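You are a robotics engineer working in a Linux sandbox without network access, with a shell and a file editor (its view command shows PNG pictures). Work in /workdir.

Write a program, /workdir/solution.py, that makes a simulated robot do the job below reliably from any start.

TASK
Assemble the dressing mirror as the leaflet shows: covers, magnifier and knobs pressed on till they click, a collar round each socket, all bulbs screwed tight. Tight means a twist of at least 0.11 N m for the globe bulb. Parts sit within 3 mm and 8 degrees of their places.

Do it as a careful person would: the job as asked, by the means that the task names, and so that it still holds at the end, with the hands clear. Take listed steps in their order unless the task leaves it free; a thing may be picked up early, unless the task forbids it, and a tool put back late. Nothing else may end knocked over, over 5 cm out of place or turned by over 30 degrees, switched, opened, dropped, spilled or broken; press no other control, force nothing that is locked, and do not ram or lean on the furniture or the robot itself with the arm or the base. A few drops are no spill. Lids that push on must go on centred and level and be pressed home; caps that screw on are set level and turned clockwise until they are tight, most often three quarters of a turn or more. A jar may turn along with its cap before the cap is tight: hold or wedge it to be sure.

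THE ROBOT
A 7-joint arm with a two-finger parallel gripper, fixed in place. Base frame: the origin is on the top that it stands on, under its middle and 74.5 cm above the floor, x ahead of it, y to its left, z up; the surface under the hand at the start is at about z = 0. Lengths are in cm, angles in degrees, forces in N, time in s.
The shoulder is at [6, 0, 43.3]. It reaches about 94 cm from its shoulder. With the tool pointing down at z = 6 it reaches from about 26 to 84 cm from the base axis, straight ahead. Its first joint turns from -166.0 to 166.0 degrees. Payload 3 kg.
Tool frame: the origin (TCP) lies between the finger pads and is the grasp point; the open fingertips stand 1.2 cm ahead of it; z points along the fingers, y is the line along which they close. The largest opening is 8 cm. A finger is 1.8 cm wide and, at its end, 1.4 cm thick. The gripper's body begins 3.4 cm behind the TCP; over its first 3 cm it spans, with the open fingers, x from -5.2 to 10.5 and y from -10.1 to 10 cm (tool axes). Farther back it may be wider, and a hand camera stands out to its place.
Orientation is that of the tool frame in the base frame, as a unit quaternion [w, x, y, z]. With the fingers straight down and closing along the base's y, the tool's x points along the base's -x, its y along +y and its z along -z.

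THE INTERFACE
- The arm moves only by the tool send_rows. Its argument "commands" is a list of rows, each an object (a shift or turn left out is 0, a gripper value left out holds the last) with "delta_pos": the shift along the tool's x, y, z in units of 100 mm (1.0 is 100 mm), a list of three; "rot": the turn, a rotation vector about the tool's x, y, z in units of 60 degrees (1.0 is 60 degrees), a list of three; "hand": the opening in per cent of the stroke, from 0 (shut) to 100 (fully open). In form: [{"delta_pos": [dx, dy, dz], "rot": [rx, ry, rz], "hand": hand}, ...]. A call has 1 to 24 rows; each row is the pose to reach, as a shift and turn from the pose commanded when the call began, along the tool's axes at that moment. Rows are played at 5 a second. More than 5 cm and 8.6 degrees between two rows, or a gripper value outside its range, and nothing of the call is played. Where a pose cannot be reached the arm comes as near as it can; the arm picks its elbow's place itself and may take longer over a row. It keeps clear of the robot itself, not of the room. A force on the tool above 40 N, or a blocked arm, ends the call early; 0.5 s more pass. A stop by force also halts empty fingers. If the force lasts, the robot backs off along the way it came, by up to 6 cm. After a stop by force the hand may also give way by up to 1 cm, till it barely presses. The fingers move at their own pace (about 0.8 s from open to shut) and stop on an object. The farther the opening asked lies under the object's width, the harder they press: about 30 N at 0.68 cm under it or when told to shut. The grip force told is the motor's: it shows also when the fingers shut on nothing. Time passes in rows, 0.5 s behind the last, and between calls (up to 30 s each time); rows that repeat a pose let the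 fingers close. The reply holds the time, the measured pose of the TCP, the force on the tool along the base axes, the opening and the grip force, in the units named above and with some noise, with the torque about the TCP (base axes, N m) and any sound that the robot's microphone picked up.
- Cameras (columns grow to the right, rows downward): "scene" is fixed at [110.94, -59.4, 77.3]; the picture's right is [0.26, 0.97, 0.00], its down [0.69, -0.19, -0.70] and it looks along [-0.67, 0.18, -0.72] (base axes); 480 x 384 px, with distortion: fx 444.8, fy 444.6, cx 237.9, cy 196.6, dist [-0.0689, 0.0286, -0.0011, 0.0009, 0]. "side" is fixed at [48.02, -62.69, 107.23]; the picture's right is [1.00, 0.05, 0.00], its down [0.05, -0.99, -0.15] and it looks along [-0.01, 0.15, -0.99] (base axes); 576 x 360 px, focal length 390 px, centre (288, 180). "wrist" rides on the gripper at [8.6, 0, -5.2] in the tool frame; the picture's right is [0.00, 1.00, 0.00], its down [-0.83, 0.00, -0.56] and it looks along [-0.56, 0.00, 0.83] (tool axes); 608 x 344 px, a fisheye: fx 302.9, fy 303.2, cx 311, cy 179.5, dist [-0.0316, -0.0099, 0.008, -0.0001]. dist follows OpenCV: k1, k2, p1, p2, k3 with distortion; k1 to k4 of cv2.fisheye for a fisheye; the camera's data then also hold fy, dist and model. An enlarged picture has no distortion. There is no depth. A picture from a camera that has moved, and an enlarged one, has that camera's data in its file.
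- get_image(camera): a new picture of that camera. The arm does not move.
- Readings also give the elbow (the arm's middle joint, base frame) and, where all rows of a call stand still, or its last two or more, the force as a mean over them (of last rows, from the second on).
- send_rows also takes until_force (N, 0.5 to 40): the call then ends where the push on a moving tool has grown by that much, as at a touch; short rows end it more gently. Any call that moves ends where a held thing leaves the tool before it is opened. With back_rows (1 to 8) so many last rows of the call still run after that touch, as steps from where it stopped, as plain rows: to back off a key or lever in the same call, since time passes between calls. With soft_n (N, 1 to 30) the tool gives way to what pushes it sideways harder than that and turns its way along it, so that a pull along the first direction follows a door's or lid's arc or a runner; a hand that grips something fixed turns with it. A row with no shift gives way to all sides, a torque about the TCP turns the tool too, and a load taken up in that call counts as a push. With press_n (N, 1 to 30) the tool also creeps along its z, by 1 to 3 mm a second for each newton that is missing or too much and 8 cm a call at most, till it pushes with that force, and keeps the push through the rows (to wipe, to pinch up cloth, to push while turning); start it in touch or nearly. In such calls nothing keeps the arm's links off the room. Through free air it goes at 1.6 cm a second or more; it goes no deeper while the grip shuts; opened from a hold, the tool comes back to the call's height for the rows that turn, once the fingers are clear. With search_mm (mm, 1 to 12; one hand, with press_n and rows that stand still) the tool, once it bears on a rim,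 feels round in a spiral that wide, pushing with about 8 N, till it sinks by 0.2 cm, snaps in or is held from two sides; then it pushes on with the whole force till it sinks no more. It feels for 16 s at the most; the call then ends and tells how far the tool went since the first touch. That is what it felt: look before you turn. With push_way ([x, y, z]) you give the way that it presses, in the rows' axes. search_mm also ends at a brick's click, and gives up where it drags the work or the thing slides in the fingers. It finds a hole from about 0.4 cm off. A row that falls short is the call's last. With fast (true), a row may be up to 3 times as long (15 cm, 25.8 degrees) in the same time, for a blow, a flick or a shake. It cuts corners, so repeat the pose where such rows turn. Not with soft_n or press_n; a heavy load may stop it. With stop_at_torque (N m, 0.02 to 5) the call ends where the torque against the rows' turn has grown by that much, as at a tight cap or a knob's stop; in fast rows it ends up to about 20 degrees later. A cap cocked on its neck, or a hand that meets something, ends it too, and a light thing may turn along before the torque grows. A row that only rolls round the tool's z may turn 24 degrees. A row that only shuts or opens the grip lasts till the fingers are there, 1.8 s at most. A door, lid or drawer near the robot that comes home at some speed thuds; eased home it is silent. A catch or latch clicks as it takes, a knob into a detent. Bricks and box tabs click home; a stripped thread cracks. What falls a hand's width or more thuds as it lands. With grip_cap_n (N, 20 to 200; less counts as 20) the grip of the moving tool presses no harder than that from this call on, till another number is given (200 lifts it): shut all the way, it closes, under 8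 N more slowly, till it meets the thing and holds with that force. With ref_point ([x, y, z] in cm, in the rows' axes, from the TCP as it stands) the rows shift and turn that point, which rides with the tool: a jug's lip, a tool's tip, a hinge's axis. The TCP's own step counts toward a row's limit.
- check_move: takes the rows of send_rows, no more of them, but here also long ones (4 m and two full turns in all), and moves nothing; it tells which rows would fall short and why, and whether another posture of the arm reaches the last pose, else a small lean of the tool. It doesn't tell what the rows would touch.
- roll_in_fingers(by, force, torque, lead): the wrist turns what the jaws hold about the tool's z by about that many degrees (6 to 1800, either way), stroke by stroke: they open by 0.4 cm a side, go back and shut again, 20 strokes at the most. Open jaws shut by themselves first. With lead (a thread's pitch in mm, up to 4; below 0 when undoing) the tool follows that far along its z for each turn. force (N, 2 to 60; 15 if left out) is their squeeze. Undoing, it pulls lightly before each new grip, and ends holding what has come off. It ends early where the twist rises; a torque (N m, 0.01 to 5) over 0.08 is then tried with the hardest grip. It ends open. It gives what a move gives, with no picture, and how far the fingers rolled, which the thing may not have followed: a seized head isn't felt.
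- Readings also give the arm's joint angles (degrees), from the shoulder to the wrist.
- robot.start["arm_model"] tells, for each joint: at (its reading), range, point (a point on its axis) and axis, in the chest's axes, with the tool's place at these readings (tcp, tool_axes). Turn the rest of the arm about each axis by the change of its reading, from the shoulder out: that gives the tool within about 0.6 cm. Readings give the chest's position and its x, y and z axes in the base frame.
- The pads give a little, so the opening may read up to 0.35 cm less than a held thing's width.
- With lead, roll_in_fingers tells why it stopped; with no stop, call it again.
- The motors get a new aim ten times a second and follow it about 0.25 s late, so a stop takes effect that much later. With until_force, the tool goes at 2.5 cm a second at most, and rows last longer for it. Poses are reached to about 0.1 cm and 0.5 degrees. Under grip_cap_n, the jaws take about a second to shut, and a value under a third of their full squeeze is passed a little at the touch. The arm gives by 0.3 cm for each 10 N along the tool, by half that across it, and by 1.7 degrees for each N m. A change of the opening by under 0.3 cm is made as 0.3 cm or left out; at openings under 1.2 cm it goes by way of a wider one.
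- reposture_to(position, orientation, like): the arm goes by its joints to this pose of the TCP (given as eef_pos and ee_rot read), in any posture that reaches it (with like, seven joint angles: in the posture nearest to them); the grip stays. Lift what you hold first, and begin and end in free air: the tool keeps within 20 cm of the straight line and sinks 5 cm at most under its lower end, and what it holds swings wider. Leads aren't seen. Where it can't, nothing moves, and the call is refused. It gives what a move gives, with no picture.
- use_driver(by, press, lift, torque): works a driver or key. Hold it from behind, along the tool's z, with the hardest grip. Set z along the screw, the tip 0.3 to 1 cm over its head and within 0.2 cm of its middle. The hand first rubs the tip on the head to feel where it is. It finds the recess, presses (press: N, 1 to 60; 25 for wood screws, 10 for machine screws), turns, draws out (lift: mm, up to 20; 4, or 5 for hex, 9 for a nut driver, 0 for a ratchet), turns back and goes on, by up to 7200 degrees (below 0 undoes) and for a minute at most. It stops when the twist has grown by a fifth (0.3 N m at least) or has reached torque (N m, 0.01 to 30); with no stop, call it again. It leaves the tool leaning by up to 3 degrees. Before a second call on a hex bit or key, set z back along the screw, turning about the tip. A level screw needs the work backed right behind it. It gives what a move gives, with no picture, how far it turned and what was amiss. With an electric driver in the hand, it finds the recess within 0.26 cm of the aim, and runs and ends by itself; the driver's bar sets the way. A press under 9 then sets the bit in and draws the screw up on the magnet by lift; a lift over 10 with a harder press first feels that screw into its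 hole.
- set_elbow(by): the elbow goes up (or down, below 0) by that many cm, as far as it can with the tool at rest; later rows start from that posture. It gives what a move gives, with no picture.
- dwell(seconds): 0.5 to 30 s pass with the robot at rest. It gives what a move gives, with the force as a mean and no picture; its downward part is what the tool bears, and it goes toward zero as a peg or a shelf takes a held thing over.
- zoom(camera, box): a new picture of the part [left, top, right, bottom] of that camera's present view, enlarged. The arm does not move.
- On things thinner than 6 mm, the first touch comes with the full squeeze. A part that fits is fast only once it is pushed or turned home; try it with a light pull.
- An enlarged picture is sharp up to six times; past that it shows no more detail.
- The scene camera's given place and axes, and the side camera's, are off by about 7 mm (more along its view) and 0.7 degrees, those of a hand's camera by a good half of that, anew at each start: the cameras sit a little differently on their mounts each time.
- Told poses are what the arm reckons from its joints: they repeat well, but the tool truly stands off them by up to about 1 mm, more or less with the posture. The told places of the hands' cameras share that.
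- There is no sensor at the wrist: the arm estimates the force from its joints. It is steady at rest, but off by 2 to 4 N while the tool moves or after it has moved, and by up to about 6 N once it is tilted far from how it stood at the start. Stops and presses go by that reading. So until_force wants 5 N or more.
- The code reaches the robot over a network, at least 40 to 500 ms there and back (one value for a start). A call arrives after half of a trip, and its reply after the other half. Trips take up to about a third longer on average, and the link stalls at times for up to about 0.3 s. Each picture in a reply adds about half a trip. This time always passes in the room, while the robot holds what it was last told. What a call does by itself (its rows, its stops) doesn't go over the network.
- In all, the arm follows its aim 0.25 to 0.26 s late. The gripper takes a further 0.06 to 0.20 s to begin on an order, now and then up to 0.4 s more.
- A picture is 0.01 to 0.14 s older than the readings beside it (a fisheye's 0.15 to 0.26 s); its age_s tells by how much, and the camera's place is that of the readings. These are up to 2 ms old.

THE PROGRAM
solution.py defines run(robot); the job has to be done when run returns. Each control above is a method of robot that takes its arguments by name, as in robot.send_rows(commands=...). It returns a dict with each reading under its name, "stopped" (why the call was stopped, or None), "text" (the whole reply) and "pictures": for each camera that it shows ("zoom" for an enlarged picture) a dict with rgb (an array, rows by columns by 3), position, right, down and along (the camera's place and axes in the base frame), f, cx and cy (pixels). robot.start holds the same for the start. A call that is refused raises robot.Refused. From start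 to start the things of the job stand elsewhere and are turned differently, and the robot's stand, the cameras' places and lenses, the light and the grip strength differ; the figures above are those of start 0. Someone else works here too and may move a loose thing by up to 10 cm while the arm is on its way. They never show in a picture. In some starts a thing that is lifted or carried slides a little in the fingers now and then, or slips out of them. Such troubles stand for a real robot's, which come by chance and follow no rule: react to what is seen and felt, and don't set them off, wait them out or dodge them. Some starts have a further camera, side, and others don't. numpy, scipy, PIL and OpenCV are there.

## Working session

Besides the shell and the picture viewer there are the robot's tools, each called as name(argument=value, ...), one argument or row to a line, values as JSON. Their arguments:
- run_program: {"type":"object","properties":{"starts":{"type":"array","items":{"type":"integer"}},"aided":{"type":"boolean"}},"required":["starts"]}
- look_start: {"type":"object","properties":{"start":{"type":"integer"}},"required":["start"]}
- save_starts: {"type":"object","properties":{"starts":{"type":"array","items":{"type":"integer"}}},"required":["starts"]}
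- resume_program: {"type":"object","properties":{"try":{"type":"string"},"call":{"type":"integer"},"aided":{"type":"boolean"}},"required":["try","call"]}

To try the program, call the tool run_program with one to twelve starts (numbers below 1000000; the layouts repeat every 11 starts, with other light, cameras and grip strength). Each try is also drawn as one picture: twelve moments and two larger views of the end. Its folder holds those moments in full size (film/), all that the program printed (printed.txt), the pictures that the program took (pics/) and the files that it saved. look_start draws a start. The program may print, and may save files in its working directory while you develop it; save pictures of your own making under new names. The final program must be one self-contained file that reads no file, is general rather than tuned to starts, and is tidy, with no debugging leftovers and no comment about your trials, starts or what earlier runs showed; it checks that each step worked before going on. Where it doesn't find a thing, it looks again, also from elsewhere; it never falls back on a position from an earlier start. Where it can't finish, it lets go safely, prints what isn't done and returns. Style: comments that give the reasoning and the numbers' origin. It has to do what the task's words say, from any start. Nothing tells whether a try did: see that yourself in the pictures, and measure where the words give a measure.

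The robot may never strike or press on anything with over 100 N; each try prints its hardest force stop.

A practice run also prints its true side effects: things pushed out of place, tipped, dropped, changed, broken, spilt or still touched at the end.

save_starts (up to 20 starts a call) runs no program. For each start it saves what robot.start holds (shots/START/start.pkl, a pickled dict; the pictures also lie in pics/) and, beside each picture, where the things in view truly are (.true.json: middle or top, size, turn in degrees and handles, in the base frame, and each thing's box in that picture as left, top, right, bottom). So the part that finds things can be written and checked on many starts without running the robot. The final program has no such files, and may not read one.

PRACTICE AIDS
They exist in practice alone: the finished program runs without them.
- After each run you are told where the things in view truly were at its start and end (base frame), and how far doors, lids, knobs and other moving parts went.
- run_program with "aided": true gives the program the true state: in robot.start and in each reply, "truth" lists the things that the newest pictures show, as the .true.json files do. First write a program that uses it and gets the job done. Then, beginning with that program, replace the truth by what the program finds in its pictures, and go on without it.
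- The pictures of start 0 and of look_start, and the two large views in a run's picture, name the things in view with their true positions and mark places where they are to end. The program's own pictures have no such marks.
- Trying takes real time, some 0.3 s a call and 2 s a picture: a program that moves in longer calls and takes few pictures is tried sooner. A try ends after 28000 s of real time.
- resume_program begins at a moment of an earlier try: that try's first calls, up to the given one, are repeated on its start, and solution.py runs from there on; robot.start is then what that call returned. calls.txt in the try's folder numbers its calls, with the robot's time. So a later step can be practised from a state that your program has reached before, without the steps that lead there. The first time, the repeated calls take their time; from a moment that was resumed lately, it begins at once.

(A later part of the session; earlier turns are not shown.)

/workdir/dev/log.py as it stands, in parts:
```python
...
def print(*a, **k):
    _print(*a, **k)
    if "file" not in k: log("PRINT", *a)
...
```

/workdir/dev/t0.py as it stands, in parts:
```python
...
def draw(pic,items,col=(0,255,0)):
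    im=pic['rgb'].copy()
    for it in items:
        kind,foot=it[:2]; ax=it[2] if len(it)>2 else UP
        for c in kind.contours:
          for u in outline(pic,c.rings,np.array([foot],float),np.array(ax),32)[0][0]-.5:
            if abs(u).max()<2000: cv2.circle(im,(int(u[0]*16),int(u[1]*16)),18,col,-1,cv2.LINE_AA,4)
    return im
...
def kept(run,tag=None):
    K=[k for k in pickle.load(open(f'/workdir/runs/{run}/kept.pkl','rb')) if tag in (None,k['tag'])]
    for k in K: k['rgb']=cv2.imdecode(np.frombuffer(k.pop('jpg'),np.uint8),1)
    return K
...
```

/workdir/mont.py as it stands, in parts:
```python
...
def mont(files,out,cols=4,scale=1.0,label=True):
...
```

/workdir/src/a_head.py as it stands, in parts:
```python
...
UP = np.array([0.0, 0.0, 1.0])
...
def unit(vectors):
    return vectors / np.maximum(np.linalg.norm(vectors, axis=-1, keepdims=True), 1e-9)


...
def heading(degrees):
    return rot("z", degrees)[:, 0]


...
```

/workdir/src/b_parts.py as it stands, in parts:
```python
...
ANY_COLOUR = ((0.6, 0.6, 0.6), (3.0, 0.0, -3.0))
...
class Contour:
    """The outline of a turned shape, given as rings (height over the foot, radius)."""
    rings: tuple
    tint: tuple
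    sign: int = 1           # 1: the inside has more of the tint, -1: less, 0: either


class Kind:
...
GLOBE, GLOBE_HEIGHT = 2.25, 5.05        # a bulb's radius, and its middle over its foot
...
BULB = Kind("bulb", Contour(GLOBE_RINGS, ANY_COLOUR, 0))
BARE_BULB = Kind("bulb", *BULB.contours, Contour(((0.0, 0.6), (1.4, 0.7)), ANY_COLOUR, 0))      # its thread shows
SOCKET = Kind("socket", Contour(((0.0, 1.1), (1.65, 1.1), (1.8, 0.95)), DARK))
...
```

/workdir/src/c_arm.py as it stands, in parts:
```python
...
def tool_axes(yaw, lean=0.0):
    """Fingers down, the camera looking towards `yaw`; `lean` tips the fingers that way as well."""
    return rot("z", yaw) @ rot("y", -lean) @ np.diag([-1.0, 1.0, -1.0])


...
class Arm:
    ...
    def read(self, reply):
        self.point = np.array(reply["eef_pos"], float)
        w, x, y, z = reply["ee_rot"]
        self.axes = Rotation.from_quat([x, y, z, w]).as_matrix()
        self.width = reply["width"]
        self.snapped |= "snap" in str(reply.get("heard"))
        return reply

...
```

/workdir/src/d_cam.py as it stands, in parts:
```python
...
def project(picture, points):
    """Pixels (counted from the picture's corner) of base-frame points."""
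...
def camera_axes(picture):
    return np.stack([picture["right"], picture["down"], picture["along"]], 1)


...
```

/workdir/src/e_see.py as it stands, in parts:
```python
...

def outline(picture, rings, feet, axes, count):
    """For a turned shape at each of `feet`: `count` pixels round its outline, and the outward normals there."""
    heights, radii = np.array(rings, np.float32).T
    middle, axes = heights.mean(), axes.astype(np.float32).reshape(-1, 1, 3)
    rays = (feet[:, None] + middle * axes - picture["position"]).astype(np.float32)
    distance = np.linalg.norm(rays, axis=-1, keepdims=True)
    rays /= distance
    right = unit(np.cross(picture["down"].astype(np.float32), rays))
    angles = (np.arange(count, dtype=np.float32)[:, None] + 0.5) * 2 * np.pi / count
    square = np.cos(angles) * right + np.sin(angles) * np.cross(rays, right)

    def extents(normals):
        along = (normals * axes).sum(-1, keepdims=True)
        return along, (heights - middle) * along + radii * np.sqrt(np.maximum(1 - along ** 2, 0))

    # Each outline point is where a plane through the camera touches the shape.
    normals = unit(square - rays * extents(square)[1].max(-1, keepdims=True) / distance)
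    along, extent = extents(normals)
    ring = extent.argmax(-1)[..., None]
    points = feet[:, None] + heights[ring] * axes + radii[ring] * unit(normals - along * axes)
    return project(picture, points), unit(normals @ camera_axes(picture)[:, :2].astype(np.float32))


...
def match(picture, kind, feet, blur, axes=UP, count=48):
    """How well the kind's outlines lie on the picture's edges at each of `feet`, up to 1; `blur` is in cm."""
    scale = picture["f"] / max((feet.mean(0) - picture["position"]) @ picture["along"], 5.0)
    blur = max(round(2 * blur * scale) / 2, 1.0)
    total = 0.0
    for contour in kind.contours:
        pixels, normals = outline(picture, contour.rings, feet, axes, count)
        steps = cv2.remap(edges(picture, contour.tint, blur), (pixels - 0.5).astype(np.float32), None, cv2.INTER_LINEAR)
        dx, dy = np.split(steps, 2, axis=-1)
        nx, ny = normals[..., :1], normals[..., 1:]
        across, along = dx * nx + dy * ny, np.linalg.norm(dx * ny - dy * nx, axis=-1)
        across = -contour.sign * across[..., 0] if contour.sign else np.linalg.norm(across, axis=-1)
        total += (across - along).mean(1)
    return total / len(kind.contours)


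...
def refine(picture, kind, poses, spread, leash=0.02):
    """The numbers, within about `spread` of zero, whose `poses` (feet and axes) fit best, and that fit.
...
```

```bash
cd /workdir && cat src/g_job.py
```

```text
# ------------------------------------------------------------------------------------------ the job

@dataclass
class Grip:
    """How a part sits in the fingers."""
    kind: Kind
    foot: np.ndarray        # in the tool's axes
    lean: float             # the tool's lean at which the part stands upright

    @classmethod
    def planned(cls, kind, lean):
        if kind is BULB:    # by the globe's middle; leaning, nearer the pads' ends, which adds reach
            return cls(kind, vec(0.3, 0.0, 0.5) * lean / 40.0 - GLOBE_HEIGHT * tool_axes(0.0, lean).T @ UP, lean)
        # Low on its side, but so that the fingertips stay off the frame when it is pressed home.
        return cls(kind, vec(0.0, 0.0, FINGERTIP + (0.35 if kind is COVER else 0.45)), lean)

    def pose(self, foot, yaw):
        """The tool's pose that stands the part upright at `foot`."""
        return Pose(foot - tool_axes(yaw, self.lean) @ self.foot, yaw, self.lean)

    def points(self):
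        """The part's underside in the tool's axes."""
        rings = ((0.0, 0.7),) + GLOBE_RINGS[:7:3] if self.kind is BULB else ((0.0, self.kind.radius),)
        points = np.array([radius * heading(turn) + height * UP for height, radius in rings for turn in range(0, 360, 30)])
        return self.foot + points @ tool_axes(0.0, self.lean)


class Job:
    ATTEMPTS = 3
    TURNS = (0, 90, -90, 45, -45, 135, -135, 20, -20, 70, -70, 110, -110, 160, -160, 180)    # from the frame's yaw
    INNER, OUTER = 33.0, 75.0       # between these radii round the shoulder the upright hand is free at any height used

    def __init__(self, robot):
        self.robot = robot
        self.arm = Arm(robot)
        self.eyes = Eyes(robot, self.arm)
        self.frame = Frame()
        self.room = None
        self.grip = None
        self.mistaken = []          # parts that a survey showed and a closer look did not

    # ---- moving

    def yaws(self, point):
        """Yaws for the hand at that point, the handiest first, that leave joint 7 well inside its range."""
        return [self.frame.yaw + turn for turn in self.TURNS if -172 < last_joint(point, self.frame.yaw + turn) < 92]

    def route(self, goal, opening=None):
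        """Up, across and down, as low as is clear: what slips out of the fingers should not fall far."""
        start = self.arm.aim
        stops = [start, goal]
        if apart(start.point, goal.point) > 8.0 or abs(wrap(start.yaw - goal.yaw)) > 10.0:
            # The hand has no room to turn beside the robot's stand.
            stops[1:1] = [pose.shifted(heading(bearing(pose.point)) * (self.INNER - apart(pose.point, SHOULDER)))
                          for pose in stops if apart(pose.point, SHOULDER) < self.INNER]
        shape = hand_points(max(opening or 0.0, self.arm.width))
        if self.grip:
            shape = np.vstack([shape, self.grip.points()])
        legs = list(zip(stops, stops[1:]))
        floor = max(pose.point[2] - self.room.clearance(pose, shape, 1.0)
                    for leg in legs for pose in [leg[0]] + between(*leg, 1.5, arc=True)) + 0.9
        stops = [pose.raised_to(max(pose.point[2], floor)) for pose in stops]
        poses = between(start, stops[0], 3.0) + stops[:1]
        for leg in zip(stops, stops[1:]):
            poses += between(*leg, 4.0, arc=True)
        return poses + stops[-1:] + between(stops[-1], goal, 2.0)

    def travel(self, goal, opening=None):
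        if self.arm.go(self.route(goal, opening), opening):
            raise Trouble("the arm was stopped on its way")

    def can_travel(self, goal, *onward):
        """Whether the arm reaches all of the way to `goal`, and the poses `onward` from there."""
        poses = self.route(goal)
        return self.arm.reaches(*poses[::-math.ceil(len(poses) / 18)][::-1], *onward)

    def over(self, point, z, yaw):
        """The upright hand over the point, or as near to that as it reaches."""
        short = max(apart(point, SHOULDER) - self.OUTER, 0.0)
        return Pose(at_height(point - short * heading(bearing(point)), z), yaw)

    def overlook(self, spot):
        """Goes where the camera, which sees from straight down to 50 degrees ahead, has 16 cm round the spot in view."""
        for back in (8.0, 14.0):
            for yaw in self.yaws(spot):
                pose = self.over(spot - back * heading(yaw), 26.0, yaw)
                if self.room.clearance(pose, hand_points(FULL_OPENING), 2.0) > 2.0 and self.can_travel(pose):
                    self.travel(pose, None if self.grip else FULL_OPENING)
                    return True
        return False

    # ---- looking

    def frame_guesses(self):
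        """Places for the frame: from the fixed cameras first, then from a sweep with the hand camera."""
        for camera in ("scene", "side"):
            if camera in self.robot.start["pictures"]:
                yield self.frame.search(dict(self.robot.start["pictures"][camera]), vec(20.0, 0.0, 0.0), 70.0)
        for turn in (0, -35, 35, -70, 70, -105, 105):
            spot = at_height(SHOULDER + 55.0 * heading(turn), 0.0)
            self.arm.go(between(self.arm.aim, self.arm.aim.raised_to(40.0), 4.0))
            self.arm.go(between(self.arm.aim, Pose(spot - 12.0 * heading(turn) + 40.0 * UP, turn), 4.0, arc=True))
            yield self.frame.search(self.eyes.look(ball_corners(spot, 30.0)), spot, 25.0)

    def refind_frame(self, half):
        """Looks for the frame from above, up to `half` from where it was thought to be."""
        middle = self.frame.point((0.0, 0.0, FRAME_TOP))
        if not self.overlook(middle):
            return False
        told = self.eyes.told(ball_corners(middle, 14.0 + half))
        fit, place = self.frame.search(corrected(told, self.eyes.error), middle, half)
        if fit < 0.35:
            return False
        self.frame.place = place
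        return self.frame.adjust([told], self.eyes.error, 1.0)[1] >= 4

    def frame_picture(self):
        marks = self.frame.point([seat for _, seat in self.frame.landmarks()])
        shown = marks[in_view(self.eyes.view(), marks + UP)]
        return self.eyes.told(np.vstack([ball_corners(mark + UP, 2.5) for mark in (shown if len(shown) else marks)]))

    def find_frame(self):
        # The hand may start just over the leaflet.
        self.arm.move(self.arm.aim.raised_to(max(self.arm.point[2], 35.0)), FULL_OPENING)
        for fit, place in self.frame_guesses():
            if fit > 0.33:
                self.frame.place = place
                self.room = Room(self.frame)
                self.arm.go(between(self.arm.aim, Pose(self.frame.point((-8.0, 0.0, 35.0)), place[2]), 4.0, arc=True))
                if self.refind_frame(14.0):
                    return
        raise Trouble("the frame was not found")

    def calibrate(self):
        """Views with the hand turned opposite ways part the camera's error from the frame's place."""
        pictures = [self.frame_picture()]
        for x, y, z, turn in ((0, -3, 18, 90), (10.5, 0, 12, 0), (0, 3, 15, -90), (-10.5, 0, 12, 0)):
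            pose = Pose(self.frame.point((x, y, z)), self.frame.yaw + turn)
            if pose.yaw in self.yaws(pose.point) and self.can_travel(pose):
                self.travel(pose)
                pictures.append(self.frame_picture())
        error = self.eyes.error
        for half in (1.4, 0.4):
            error, agreeing = self.frame.adjust(pictures, error, half, calibrate=True)
        if agreeing < 16:
            raise Trouble("the views of the frame do not agree")
        self.eyes.error = error

    def missing(self, kind):
        return [seat for seat in STEPS[kind][1] if (kind, seat) not in self.frame.fitted]

    def survey(self, spot):
        """Renews the list of loose parts within 16 cm of the spot, from four enlarged pictures."""
        if not self.overlook(spot):
            return
        room, yaw, seen = self.room, self.arm.aim.yaw, []
        for turn in (45, 135, 225, 315):
            middle = at_height(spot + 11.3 * heading(yaw + turn), BOARD_TOP)
            picture = self.eyes.look(middle + box_corners((-10.5, -10.5, 0.0), (10.5, 10.5, 6.0)) @ rot("z", yaw).T)
            feet = grid(middle, 8.4, 0.2, yaw)
            feet[..., 2] = room.ground(feet)
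            seen += [part for kind in STEPS if self.missing(kind) for part in candidates(picture, kind, feet)]
        room.loose = [part for part in room.loose if np.abs((part.foot - spot) @ rot("z", yaw))[:2].max() > 16.0]
        # A collar's hole looks like a knob or a cover, so the kinds that are surest claim their spots first.
        for kind in (MAGNIFIER, COLLAR, KNOB, BULB, COVER):
            for part in sorted((part for part in seen if part.kind is kind), key=lambda part: -part.fit):
                if not (any(hides(picture, part, other) for other in room.loose + room.fixed())
                        or any(other.kind is kind and apart(part.foot, other.foot) < 0.8 for other in self.mistaken)):
                    room.loose.append(part)
            surplus = sorted((part for part in room.loose if part.kind is kind), key=lambda part: -part.fit)
            room.loose = [part for part in room.loose if part not in surplus[len(self.missing(kind)):]]
        room.holes += [part.foot for part in room.loose if part.kind is BULB]

    def find(self, kind):
        """The next loose part of that kind; bulbs nearest first, so that the leaning hand has room behind it."""
        end = 1.0 if kind is BULB else -1.0
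        spots = [self.frame.point((end * x, y, 0.0))
                 for x, y in ((30, -12), (30, 12), (0, 0), (48, 0), (0, -24), (30, -30), (-28, 0), (0, 22))]
        for index, spot in enumerate(spots + [None]):
            parts = [part for part in self.room.loose if part.kind is kind]
            if len(parts) >= (len(self.missing(kind)) if index < 2 else 1):
                return min(parts, key=lambda part: apart(part.foot, SHOULDER) if kind is BULB else -part.fit)
            if spot is not None:
                self.survey(spot)
        raise Trouble(f"no loose {kind.name} is to be seen")

    def close_up(self, part):
        """The part measured from near by. Its size in the picture tells which surface it stands on."""
        picture = self.eyes.look(ball_corners(part.foot + part.kind.middle * UP, part.kind.radius + 2.5))
        levels = [part.foot[2]] if part.foot[2] > BOARD_TOP or part.kind is BULB else [BOARD_TOP, TABLE_TOP]
        return max((locate(picture, part.kind, at_height(part.foot, z), 1.5) for z in levels), key=lambda found: found.fit)

    def check_grip(self):
        """Measures how the part now sits in the fingers: it may have slid or turned between the pads."""
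        grip, arm = self.grip, self.arm
        kind, pivot = (BARE_BULB, GLOBE_HEIGHT) if grip.kind is BULB else (grip.kind, grip.kind.height * 0.7)
        middle = grip.foot + pivot * tool_axes(0.0, grip.lean).T @ UP

        def in_tool(values):
            """Feet and axes for shifts along the tool's x and z, and turns about its y and x."""
            lean, roll = np.radians(grip.lean + values[:, 2]), np.radians(values[:, 3])
            axes = np.stack([-np.sin(lean) * np.cos(roll), np.sin(roll), -np.cos(lean) * np.cos(roll)], 1)
            return vec(middle[0], 0.0, middle[2]) + values[:, :2] @ np.eye(3)[::2] - pivot * axes, axes

        def in_room(values):
            feet, axes = in_tool(values)
            return arm.point + feet @ arm.axes.T, axes @ arm.axes.T

        picture = self.eyes.look(ball_corners(arm.point + arm.axes @ (middle + grip.foot) / 2, kind.radius + kind.height / 2 + 1))
        values, fit = refine(picture, kind, in_room, vec(0.5, 0.5, 12.0, 5.0 if kind is BARE_BULB else 0.1))
        self.note_grip(picture, values, fit)
        if False:
            self.grip = Grip(grip.kind, in_tool(values[None])[0][0], grip.lean + values[2])

    def note_grip(self, *_):
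        pass

    # ---- picking up and letting go

    def plan_grasp(self, part, opening):
        """A grip and a yaw with room for the fingers; a bulb beyond the upright hand's reach is taken leaning."""
        out = bearing(part.foot)
        options = [(0.0, yaw) for yaw in self.yaws(part.foot) if apart(part.foot, SHOULDER) < 78.0]
        if part.kind is BULB:
            options += [(lean, out + turn) for lean in (15.0, 25.0, 33.0, 40.0) for turn in (0.0, 12.0, -12.0)]
        for spare in (1.0, 0.0):        # the stretched arm is coarse, so keep a little reach in hand if possible
            for lean, yaw in options:
                grip = Grip.planned(part.kind, lean)
                pose = grip.pose(part.foot, yaw)
                if (self.room.clearance(pose, hand_points(opening), 0.3, without=part.foot) > 0.1
                        and self.can_travel(self.over(part.foot, part.foot[2] + part.kind.height + 6.0, yaw),
                                            pose.shifted(5.0 * UP), pose.shifted(spare * heading(out)), pose)):
                    return grip, yaw
        raise Trouble(f"the fingers cannot get at the {part.kind.name}")

    def fetch(self, kind):
        arm, opening = self.arm, 2 * kind.radius + 1.2
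        part = self.find(kind)
        grip, yaw = self.plan_grasp(part, opening)
        self.travel(self.over(part.foot, part.foot[2] + kind.height + 6.0, yaw), FULL_OPENING)
        found = self.close_up(part)
        if found.fit < 0.33:
            self.room.loose.remove(part)
            self.mistaken.append(part)
            self.survey(part.foot)
            raise Trouble(f"the {kind.name} is not where it was seen")
        part.foot = found.foot
        pose = grip.pose(part.foot, yaw)
        self.travel(pose.shifted((kind.height - kind.middle + 3.0) * UP), opening)
        if arm.creep(pose, step=0.5):
            raise Trouble(f"the fingers met something beside the {kind.name}")
        self.room.loose.remove(part)
        arm.set_opening(0.0, grip_cap_n=25 if kind is BULB else 40)
        self.grip = Grip(kind, arm.axes.T @ (part.foot - arm.point) * (1.0, 0.0, 1.0), grip.lean)
        self.source = part.foot
        if not self.holding() or arm.move(arm.aim.shifted(3.0 * UP), step=0.75) or not self.holding():
            raise Trouble(f"the {kind.name} is not in the fingers")

    def holding(self):
        """The pads give, so the opening reads 0.1 to 0.2 cm under the part's width."""
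        return self.grip is not None and -0.4 < self.arm.width - 2 * self.grip.kind.radius < 0.1

    def release(self):
        """Opens just enough to leave the part alone."""
        self.arm.set_opening(2 * self.grip.kind.radius + 1.0)
        self.grip = None

    def rise(self, by=6.0):
        self.arm.move(self.arm.aim.shifted(by * UP), step=2.0)

    def let_go(self):
        """After a mishap: stands a held part back where it came from, and lifts the hand clear."""
        if self.holding():
            kind, pose = self.grip.kind, self.grip.pose(self.source, self.arm.aim.yaw)
            self.travel(pose.shifted(3.0 * UP))
            self.arm.creep(pose.shifted(-0.3 * UP))
            self.release()
            self.room.loose.append(Part(kind, self.source))
        elif self.grip:
            self.grip = None
            self.arm.set_opening(min(self.arm.width + 1.0, FULL_OPENING))
            self.rise()
            self.survey(self.arm.point)
        self.rise()

    # ---- fitting

    def place_yaw(self, seat):
        foot, shape = self.frame.point(seat), hand_points(2 * self.grip.kind.radius + 1.0)
        for yaw in self.yaws(foot):
            pose = self.grip.pose(foot, yaw)
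            if self.room.clearance(pose, shape, 0.25, without=foot) > 0.15 and self.can_travel(pose.shifted(5.0 * UP), pose):
                return yaw
        raise Trouble(f"there is no room for the fingers at the {self.grip.kind.name}'s place")

    def line_up(self, seat):
        """Brings the held part just over its peg, measuring both on the spot. Returns the pose that seats it."""
        peg = STEPS[self.grip.kind][0]
        yaw = self.place_yaw(seat)
        for _ in range(3):
            self.travel(Pose(self.frame.point(seat) + (4.5 + np.linalg.norm(self.grip.foot)) * UP, yaw))
            if self.frame.adjust([self.frame_picture()], self.eyes.error, 0.6)[1] >= 2:
                break
            if not self.refind_frame(14.0):
                raise Trouble("the frame is not where it was")
            yaw = self.place_yaw(seat)
        else:
            raise Trouble("the frame's landmarks do not show")
        self.travel(self.grip.pose(self.frame.point(seat) + 3.5 * UP, yaw))
        self.check_grip()
        pose = self.grip.pose(self.frame.point(seat), yaw)
        if self.arm.move(pose.shifted((peg.height + 0.6) * UP), step=0.8):
            raise Trouble("the arm was stopped over the frame")
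        return pose

    def put(self, seat):
        """Lowers the held part onto its peg, and presses it till it clicks if it is one of those that do."""
        arm, kind = self.arm, self.grip.kind
        peg = STEPS[kind][0]
        pose = self.line_up(seat)
        arm.snapped = False
        if arm.creep(pose.shifted(-0.15 * UP), step=0.25, force=6.0) not in ("", "touch"):
            raise Trouble(f"the {kind.name} was stopped short of its place")
        if arm.point[2] - pose.point[2] > peg.height - 0.3:         # it stands on the rim
            arm.press(10.0, search_mm=4)
            if arm.point[2] - pose.point[2] > peg.height - 0.3 and not arm.snapped:
                self.rise(3.0)
                raise Trouble(f"the {kind.name} does not go onto the {peg.name}")
        if kind not in (COLLAR, BULB):
            # Push fits take up to about 25 N, and the force reading may be 4 N off.
            for force in (15.0, 23.0, 30.0):
                if not arm.snapped:
                    arm.press(force)
            if not arm.snapped:
                self.rise(3.0)
                raise Trouble(f"the {kind.name} does not click")
        self.release()

    def screw(self, seat):
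        """Turns a bulb that stands in its socket till it is tight."""
        arm = self.arm
        # With the fingers open round the globe, the hand can come upright about its middle.
        globe = at_height(self.frame.point(seat), self.globe_height)
        if arm.move(Pose(globe, arm.aim.yaw), step=0.5):
            raise Trouble("the hand was stopped at the bulb")
        for _ in range(3):
            # The thread's pitch is 2.8 mm and it takes three turns. The torque asked is well over the 0.11 N m
            # needed because its reading is only good to 0.08.
            reply = arm.read(self.robot.roll_in_fingers(by=1300, force=15, torque=0.3, lead=2.8))
            arm.adopt()
            if "torque asked" in (reply["stopped"] or ""):
                return
        raise Trouble("the bulb does not get tight")

    def inspect(self, kind, seat):
        """Whether a part of that kind is seen within 3 mm of the seat."""
        foot = self.frame.point(seat)
        self.travel(Pose(foot + (kind.height + 6.0) * UP, self.arm.aim.yaw), FULL_OPENING)
        picture = self.eyes.look(ball_corners(foot + kind.middle * UP, kind.radius + 2.0))
        found = locate(picture, kind.on_glass() if seat in STUDS else kind, foot, 0.8)
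        self.note_seat(found, foot)
        return found.fit > 0.3 and apart(found.foot, foot) < 0.3

    def note_seat(self, *_):
        pass

    def fit(self, kind, seat):
        for _ in range(self.ATTEMPTS):
            try:
                self.fetch(kind)
                self.put(seat)
                self.frame.fitted.add((kind, seat))
                if kind is BULB:
                    self.globe_height = 8.76
                    self.screw(seat)
                self.rise()
                if self.inspect(kind, seat):
                    return
                raise Trouble(f"the {kind.name} is not in its place")
            except Trouble as trouble:
                print(f"Trying again: {trouble}.")
                self.frame.fitted.discard((kind, seat))
                self.let_go()
        raise Trouble(f"a {kind.name} could not be fitted")

    def assemble(self):
        self.find_frame()
        self.calibrate()
        for x in (28.0, -28.0):     # the bulbs' tray lies off one end of the frame, the small parts off the other
            self.survey(self.frame.point((x, 0.0, 0.0)))
        for kind in STEPS:
            for seat in self.missing(kind):
                self.fit(kind, seat)


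def run(robot):
    job = Job(robot)
    try:
        job.assemble()
    except (Trouble, robot.Refused) as trouble:
        print(f"Stopped: {trouble}.")
    job.rise(12.0)
    left = [f"{len(job.missing(kind))} x {kind.name}" for kind in STEPS if job.missing(kind)]
    print("Not fitted: " + ", ".join(left) if left else "The mirror is assembled.")
```

```bash
cd /workdir && cat dev/log.py dev/t0.py mont.py && ls runs && ls start0/pics
```

```text
# ---- development log (not part of the final program)
import pickle, time, traceback
np.set_printoptions(precision=2, suppress=True, linewidth=200)
LOG = open("log.txt", "w"); KEPT = []; LAST = {}
SKIP = ("t","eef_pos","ee_rot","force","mean force","ft_torque","width","finger_force","joint angles","elbow","chest position","chest axes","stopped","joints allow a turn about the tool's z of")
def log(*a):
    print(f"{LAST.get('t', 0):6.1f} #{LAST.get('n', 0)}", *a, file=LOG, flush=True)
def keep(tag, picture, **more):
    p = {k: v for k, v in picture.items() if k not in ("edges", "rgb")}
    KEPT.append(dict(p, jpg=cv2.imencode(".png", picture["rgb"])[1].tobytes(), tag=tag, t=LAST.get("t"), **more))
class Spy:
    def __init__(s, robot): s.r = robot; s.start = robot.start; s.Refused = robot.Refused
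    def __getattr__(s, name):
        def call(**kw):
            out = getattr(s.r, name)(**kw); LAST["n"] = LAST.get("n", 0) + 1
            if "t" in out: LAST["t"] = out["t"]
            if "joint angles" in out: LAST["r"] = out
            opts = {k: v for k, v in kw.items() if k not in ("commands", "push_way", "box", "camera")}
            if name == "check_move":
                if "fall short" in out["text"]: log("   check:", out["text"][:110].replace("\n", " "))
            elif name != "zoom" and (opts or out.get("stopped") or out.get("heard") or "out of reach" in out["text"]):
                log("   ", name[:4], opts, "p", np.array(out["eef_pos"]), "F", np.array(out["force"]), "w", out["width"], "ff", out["finger_force"],
                    out.get("heard") or "", (out.get("stopped") or "").replace("the force on the tool changed by as much as was asked; the commanded pose now lies on the row's line, as far along as the tool got", "TOUCH")[:150], "SHORT" if "out of reach" in out["text"] else "",
                    " | ".join(l for l in out["text"].split("\n") if l.split(":")[0] not in SKIP) if name == "roll_in_fingers" or "search_mm" in kw else "")
            return out
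        return call
def wrap_method(cls, name, after):
    old = getattr(cls, name)
    def new(self, *a, **k):
        out = old(self, *a, **k); after(self, out, *a, **k); return out
    setattr(cls, name, new)
wrap_method(Frame, "search", lambda s, o, *a, **k: log("search", round(o[0], 2), o[1]))
wrap_method(Frame, "adjust", lambda s, o, p, *a, **k: log("adjust", s.place, o[1], o[0] if k else ""))
wrap_method(Job, "survey", lambda s, o, spot: log("survey", spot[:2], " ".join(f"{p.kind.name[:3]}{p.fit*100:.0f}" + ("" if p.foot[2] < 1 else "^") for p in s.room.loose)))
wrap_method(Job, "close_up", lambda s, o, p: log("close", p.kind.name, o.foot, round(o.fit, 2), "moved", (o.foot - p.foot)))
wrap_method(Job, "plan_grasp", lambda s, o, p, *a: log("PLAN", p.kind.name, "r", round(apart(p.foot, SHOULDER), 1), "lean", o[0].lean, "turn", round(o[1] - s.frame.yaw)))
wrap_method(Job, "fetch", lambda s, o, k: log("held", s.grip.foot, "joints", np.round(LAST["r"]["joint angles"])))
wrap_method(Job, "line_up", lambda s, o, seat: log("lined", seat, "turn", round(o.yaw - s.frame.yaw), "lean", round(o.lean, 1), "seat pose", o.point, "off", (s.arm.point - o.point)[:2], "joints", np.round(LAST["r"]["joint angles"])))
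def note_grip(s, picture, values, fit):
    log("grip", values, round(fit, 2)); keep("grip", picture, kind=s.grip.kind.name, foot=s.grip.foot, lean=s.grip.lean, point=s.arm.point, axes=s.arm.axes, values=values)
Job.note_grip = note_grip
Job.note_seat = lambda s, found, foot: log("seated", found.kind.name, (found.foot - foot)[:2], round(found.fit, 2))
_print = print
def print(*a, **k):
    _print(*a, **k)
    if "file" not in k: log("PRINT", *a)
_run = run
def run(robot):
    t0 = time.time()
    try:
        _run(Spy(robot))
    except Exception:
        print(traceback.format_exc()[-900:])
    pickle.dump(KEPT, open("kept.pkl", "wb"))
    print("real", round(time.time() - t0), "sim", LAST.get("t"))
import sys,pickle,time,glob,json; sys.path.insert(0,'/workdir')
from mont import mont
for f in sorted(glob.glob('/workdir/src/*.py')): exec(open(f).read())
np.set_printoptions(precision=2,suppress=True,linewidth=170)
def draw(pic,items,col=(0,255,0)):
    im=pic['rgb'].copy()
    for it in items:
        kind,foot=it[:2]; ax=it[2] if len(it)>2 else UP
        for c in kind.contours:
          for u in outline(pic,c.rings,np.array([foot],float),np.array(ax),32)[0][0]-.5:
            if abs(u).max()<2000: cv2.circle(im,(int(u[0]*16),int(u[1]*16)),18,col,-1,cv2.LINE_AA,4)
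    return im
def load(s): return pickle.load(open(f'/workdir/runs/010_start{s}/shots.pkl','rb'))
def kept(run,tag=None):
    K=[k for k in pickle.load(open(f'/workdir/runs/{run}/kept.pkl','rb')) if tag in (None,k['tag'])]
    for k in K: k['rgb']=cv2.imdecode(np.frombuffer(k.pop('jpg'),np.uint8),1)
    return K
def zoom(run,n,err=np.zeros(6)):
    b=f'/workdir/runs/{run}/pics/{n:03d}_zoom'; j=json.load(open(b+'.json'))
    j={k:(np.array(v) if isinstance(v,list) else v) for k,v in j.items()}; j['rgb']=cv2.imread(b+'.png')[...,::-1].copy()
    return corrected(j,np.array(err))
STARTS=(0,1,2,3,4,5,6,7,8,10)
KINDS={k.name:k for k in STEPS}
import sys
from PIL import Image, ImageDraw
def mont(files,out,cols=4,scale=1.0,label=True):
    ims=[Image.open(f).convert('RGB') if isinstance(f,str) else Image.fromarray(f) for f in files]
    w=int(max(i.size[0] for i in ims)*scale); h=int(max(i.size[1] for i in ims)*scale)
    rows=(len(ims)+cols-1)//cols
    W=Image.new('RGB',(w*cols,h*rows))
    for k,im in enumerate(ims):
        im=im.resize((int(im.size[0]*scale),int(im.size[1]*scale)),Image.LANCZOS)
        if label and isinstance(files[k],str): ImageDraw.Draw(im).text((2,2),files[k].split('/')[-1],fill=(255,255,0))
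        W.paste(im,(w*(k%cols),h*(k//cols)))
    W.save(out)
if __name__=='__main__':
    mont(sys.argv[4:],sys.argv[1],int(sys.argv[2]),float(sys.argv[3]))
002_start9
003_start9
004_start9
005_start9
006_start9
007_start9
008_start9
009_start6
009_start8
010_start0
010_start1
010_start10
010_start2
010_start3
010_start4
010_start5
010_start6
010_start7
010_start8
011_start0
011_start3
012_start0
012_start3
012_start4
012_start7
013_start0
013_start3
013_start6
013_start7
000_scene.json
000_scene.png
000_side.json
000_side.png
000_wrist.json
000_wrist.png
```

View /workdir/start0/pics/000_scene.png

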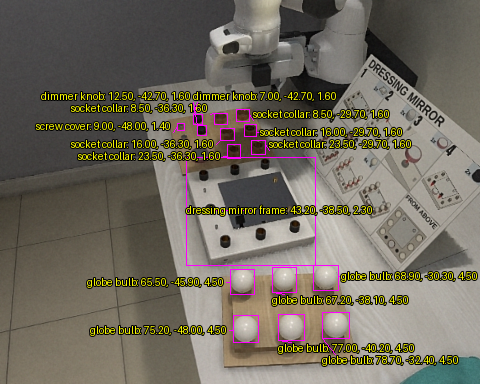

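```bash
cd /workdir && cat > dev/u1.py <<'E'
exec(open('/workdir/dev/t0.py').read())
ims=[]
for s in (0,7):
    K=kept(f'013_start{s}','grip')
    for k in K:
        foot=k['point']+k['axes']@k['foot']
        im=draw(k,[(BARE_BULB,foot)])
        print(s,k['lean'],k['values'],k['rgb'].shape)
        ims.append(im)
mont(ims,'pics/u1.png',4,0.55)
E
python3 dev/u1.py
```

```text
0 0.0 [-0.09  0.03 19.68 -1.01] (608, 608, 3)
0 0.0 [-0.01  0.02 18.38 -0.39] (608, 608, 3)
0 0.0 [-0.23  0.08 -1.93  0.33] (608, 608, 3)
0 15.0 [-0.24  0.06 -2.35 -0.56] (608, 608, 3)
0 15.0 [-0.15  0.07 -3.37 -0.43] (608, 608, 3)
0 25.0 [-0.2   0.08 -2.88 -0.21] (608, 608, 3)
7 0.0 [ 0.02  0.01 16.04  0.03] (608, 608, 3)
7 0.0 [-0.   -0.   18.53 -0.71] (608, 608, 3)
7 0.0 [ 0.29  0.29 10.61  0.49] (608, 608, 3)
7 15.0 [-0.04  0.01 -3.75  0.68] (608, 608, 3)
7 15.0 [-0.02  0.07 -7.42  1.47] (608, 608, 3)
7 40.0 [ 0.06 -0.04 -3.02  6.41] (608, 608, 3)
```

View /workdir/pics/u1.png

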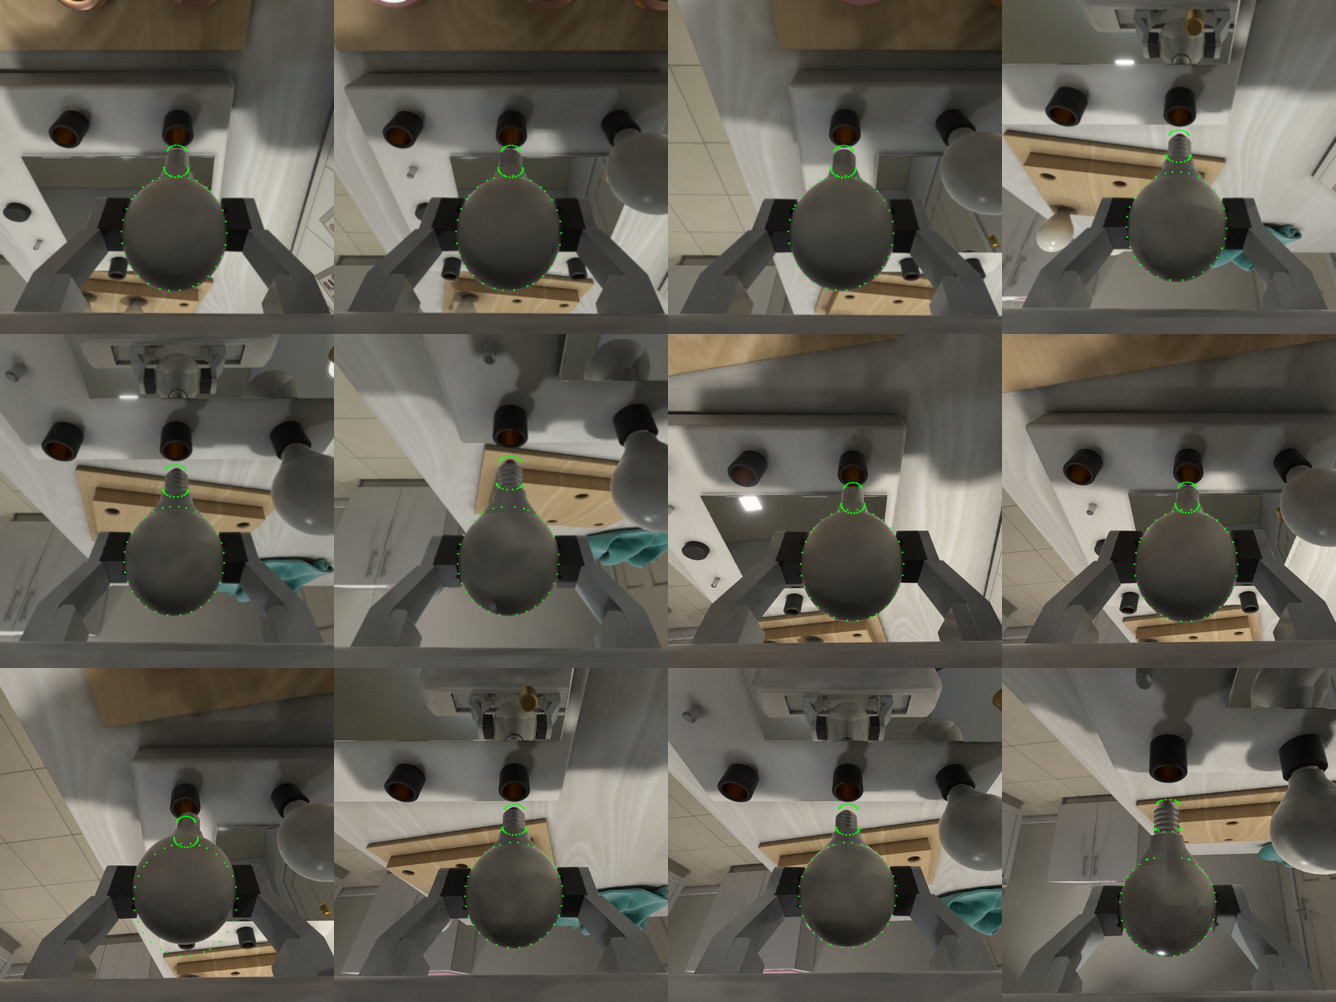

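```bash
cd /workdir && cat > dev/u2.py <<'E'
exec(open('/workdir/dev/t0.py').read())
ims=[]
for s,i in ((0,0),(0,3),(0,5),(7,2),(7,4),(7,5)):
    k=kept(f'013_start{s}','grip')[i]
    foot=k['point']+k['axes']@k['foot']
    c=project(k,foot+1.3*UP).astype(int)
    x0,y0=c[0]-70,c[1]-70
    im=cv2.resize(np.clip(k['rgb'][y0:y0+140,x0:x0+140]*1.7,0,255).astype(np.uint8),None,fx=3,fy=3,interpolation=cv2.INTER_CUBIC)
    for h,r in ((0,0.6),(1.4,0.7)):
        for u in project(k,np.array([foot+h*UP+r*heading(t) for t in range(0,360,20)])):
            cv2.circle(im,(int((u[0]-x0)*3),int((u[1]-y0)*3)),1,(0,255,0),-1)
    ims.append(im)
mont(ims,'pics/u2.png',3,1)
E
python3 dev/u2.py
```

```text
(no output)
```

View /workdir/pics/u2.png

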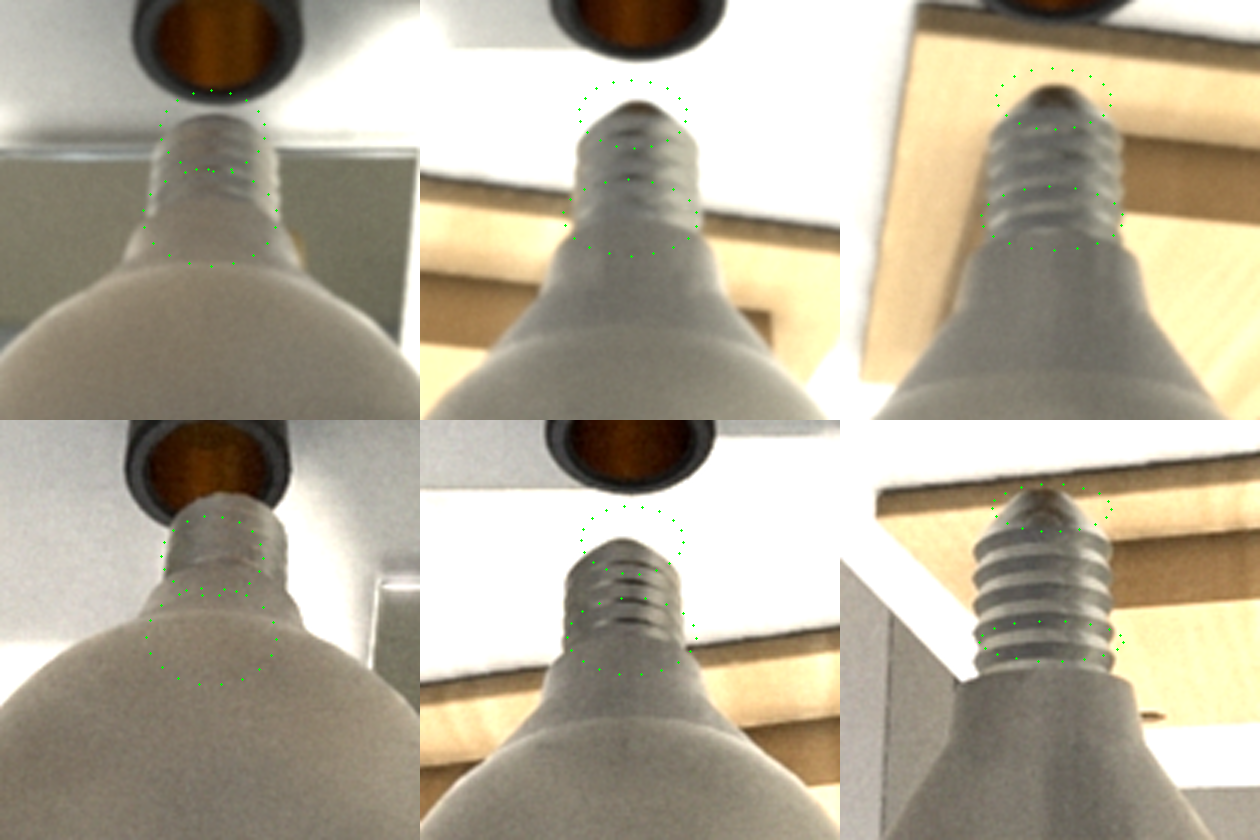

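```bash
cd /workdir && python3 - <<'E'
import re
p='src/b_parts.py'; s=open(p).read()
s=s.replace("""    sign: int = 1           # 1: the inside has more of the tint, -1: less, 0: either
""","""    sign: int = 1           # 1: the inside has more of the tint, -1: less, 0: either
    open_top: bool = False  # the shape goes on upwards, so only the outline's lower half shows
""")
s=s.replace("""Contour(((0.0, 0.6), (1.4, 0.7)), ANY_COLOUR, 0))      # its thread shows""","""Contour(((0.0, 0.2), (0.12, 0.35), (0.5, 0.67)), ANY_COLOUR, 0, True))     # tip in sight""")
open(p,'w').write(s)
p='src/e_see.py'; s=open(p).read()
s=s.replace("def outline(picture, rings, feet, axes, count):","def outline(picture, contour, feet, axes, count):")
s=s.replace("heights, radii = np.array(rings, np.float32).T","heights, radii = np.array(contour.rings, np.float32).T")
s=s.replace("""    return project(picture, points), unit(normals @ camera_axes(picture)[:, :2].astype(np.float32))
""","""    normals = unit(normals @ camera_axes(picture)[:, :2].astype(np.float32))
    return project(picture, points), normals * (along < 0.0) if contour.open_top else normals
""")
s=s.replace("outline(picture, contour.rings, feet, axes, count)","outline(picture, contour, feet, axes, count)")
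open(p,'w').write(s)
p='dev/t0.py'; s=open(p).read()
s=s.replace("outline(pic,c.rings,","outline(pic,c,")
open(p,'w').write(s)
E
cat > dev/u3.py <<'E'
exec(open('/workdir/dev/t0.py').read())
def fitgrip(k,kind,pivot,spread,leash):
    middle=k['foot']+pivot*tool_axes(0.0,k['lean']).T@UP; middle[1]=0
    def in_room(v):
        lean,roll=np.radians(k['lean']+v[:,3]),np.radians(v[:,4])
        axes=np.stack([-np.sin(lean)*np.cos(roll),np.sin(roll),-np.cos(lean)*np.cos(roll)],1)
        feet=middle+v[:,:3]-pivot*axes
        return k['point']+feet@k['axes'].T, axes@k['axes'].T
    v,f=refine(k,kind,in_room,np.array(spread),leash)
    f0=match(k,kind,in_room(np.zeros((1,5)))[0],0.04,in_room(np.zeros((1,5)))[1])[0]
    F,A=in_room(v[None])
    return v,f,f0,F[0],A[0],k['axes'].T@(F[0]-k['point'])-k['foot']
if __name__=='__main__':
  ims=[]
  for s in (0,3,6,7):
    for k in kept(f'013_start{s}','grip'):
        v,f,f0,F,A,d=fitgrip(k,BARE_BULB,GLOBE_HEIGHT,[.3,.05,.4,7,4],0.03)
        print(s,k['lean'],v,round(f,2),round(f0,2),'foot',d)
        c=project(k,F+1.3*UP).astype(int)
        ims.append(np.clip(draw(k,[(BARE_BULB,F,A)])[c[1]-80:c[1]+80,c[0]-80:c[0]+80]*1.4,0,255).astype(np.uint8))
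  mont(ims,'pics/u3.png',6,1.3)
E
python3 dev/u3.py
```

```text
0 0.0 [-0.04  0.03 -0.01  0.68 -0.03] 0.39 0.31 foot [ 0.02  0.03 -0.01]
0 0.0 [-0.01  0.01  0.02  0.13  0.62] 0.42 0.39 foot [ 0.   -0.05  0.02]
0 0.0 [-0.07  0.04  0.01  0.86 -0.02] 0.49 0.37 foot [0.01 0.04 0.01]
0 15.0 [-0.23  0.03  0.05  3.2  -0.39] 0.43 0.26 foot [ 0.04  0.07 -0.03]
0 15.0 [-0.13  0.02  0.05  2.28 -0.52] 0.4 0.27 foot [ 0.06  0.07 -0.01]
0 25.0 [-0.12  0.04  0.05  2.54  0.26] 0.38 0.29 foot [ 0.08  0.01 -0.05]
3 0.0 [-0.03 -0.01  0.01  0.9   0.04] 0.41 0.38 foot [ 0.05 -0.01  0.01]
3 0.0 [-0.03 -0.01 -0.02  0.8  -0.37] 0.43 0.36 foot [ 0.04  0.03 -0.02]
3 0.0 [0.02 0.01 0.01 0.53 0.95] 0.48 0.38 foot [ 0.06 -0.07  0.01]
3 0.0 [-0.07  0.   -0.01  0.61 -0.92] 0.41 0.27 foot [-0.01  0.08 -0.01]
3 15.0 [-0.22 -0.    0.01  3.19 -0.36] 0.41 0.25 foot [ 0.04  0.03 -0.07]
3 25.0 [-0.13 -0.   -0.08  2.65 -0.54] 0.41 0.24 foot [ 0.08  0.04 -0.18]
6 0.0 [ 0.04  0.02 -0.03  0.37  0.72] 0.39 0.31 foot [ 0.07 -0.04 -0.03]
6 0.0 [ 0.    0.01 -0.04  0.52  0.95] 0.42 0.33 foot [ 0.05 -0.07 -0.04]
6 0.0 [-0.01  0.01 -0.02  0.69  0.66] 0.47 0.4 foot [ 0.06 -0.05 -0.02]
6 15.0 [-0.08  0.02  0.02  2.1   1.24] 0.44 0.26 foot [ 0.09 -0.08 -0.04]
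6 15.0 [-0.05  0.01 -0.03  1.58  0.63] 0.45 0.33 foot [ 0.08 -0.05 -0.07]
6 33.0 [-0.03  0.04 -0.05  3.57  0.91] 0.34 0.21 foot [ 0.23 -0.04 -0.23]
7 0.0 [-0.01 -0.02  0.01 -0.14  0.59] 0.39 0.31 foot [-0.03 -0.07  0.01]
7 0.0 [ 0.01 -0.01 -0.01  0.29 -0.29] 0.41 0.39 foot [ 0.04  0.02 -0.01]
7 0.0 [ 0.34 -0.04  0.27  1.32 -2.93] 0.43 0.04 foot [0.46 0.21 0.26]
7 15.0 [-0.02  0.01  0.01  0.92  0.56] 0.44 0.37 foot [ 0.05 -0.04 -0.01]
7 15.0 [-0.03  0.    0.07 -2.65  1.34] 0.46 0.22 foot [-0.25 -0.12  0.12]
7 40.0 [ 0.05 -0.01 -0.03 -0.05  0.88] 0.28 0.2 foot [ 0.05 -0.09 -0.03]
```

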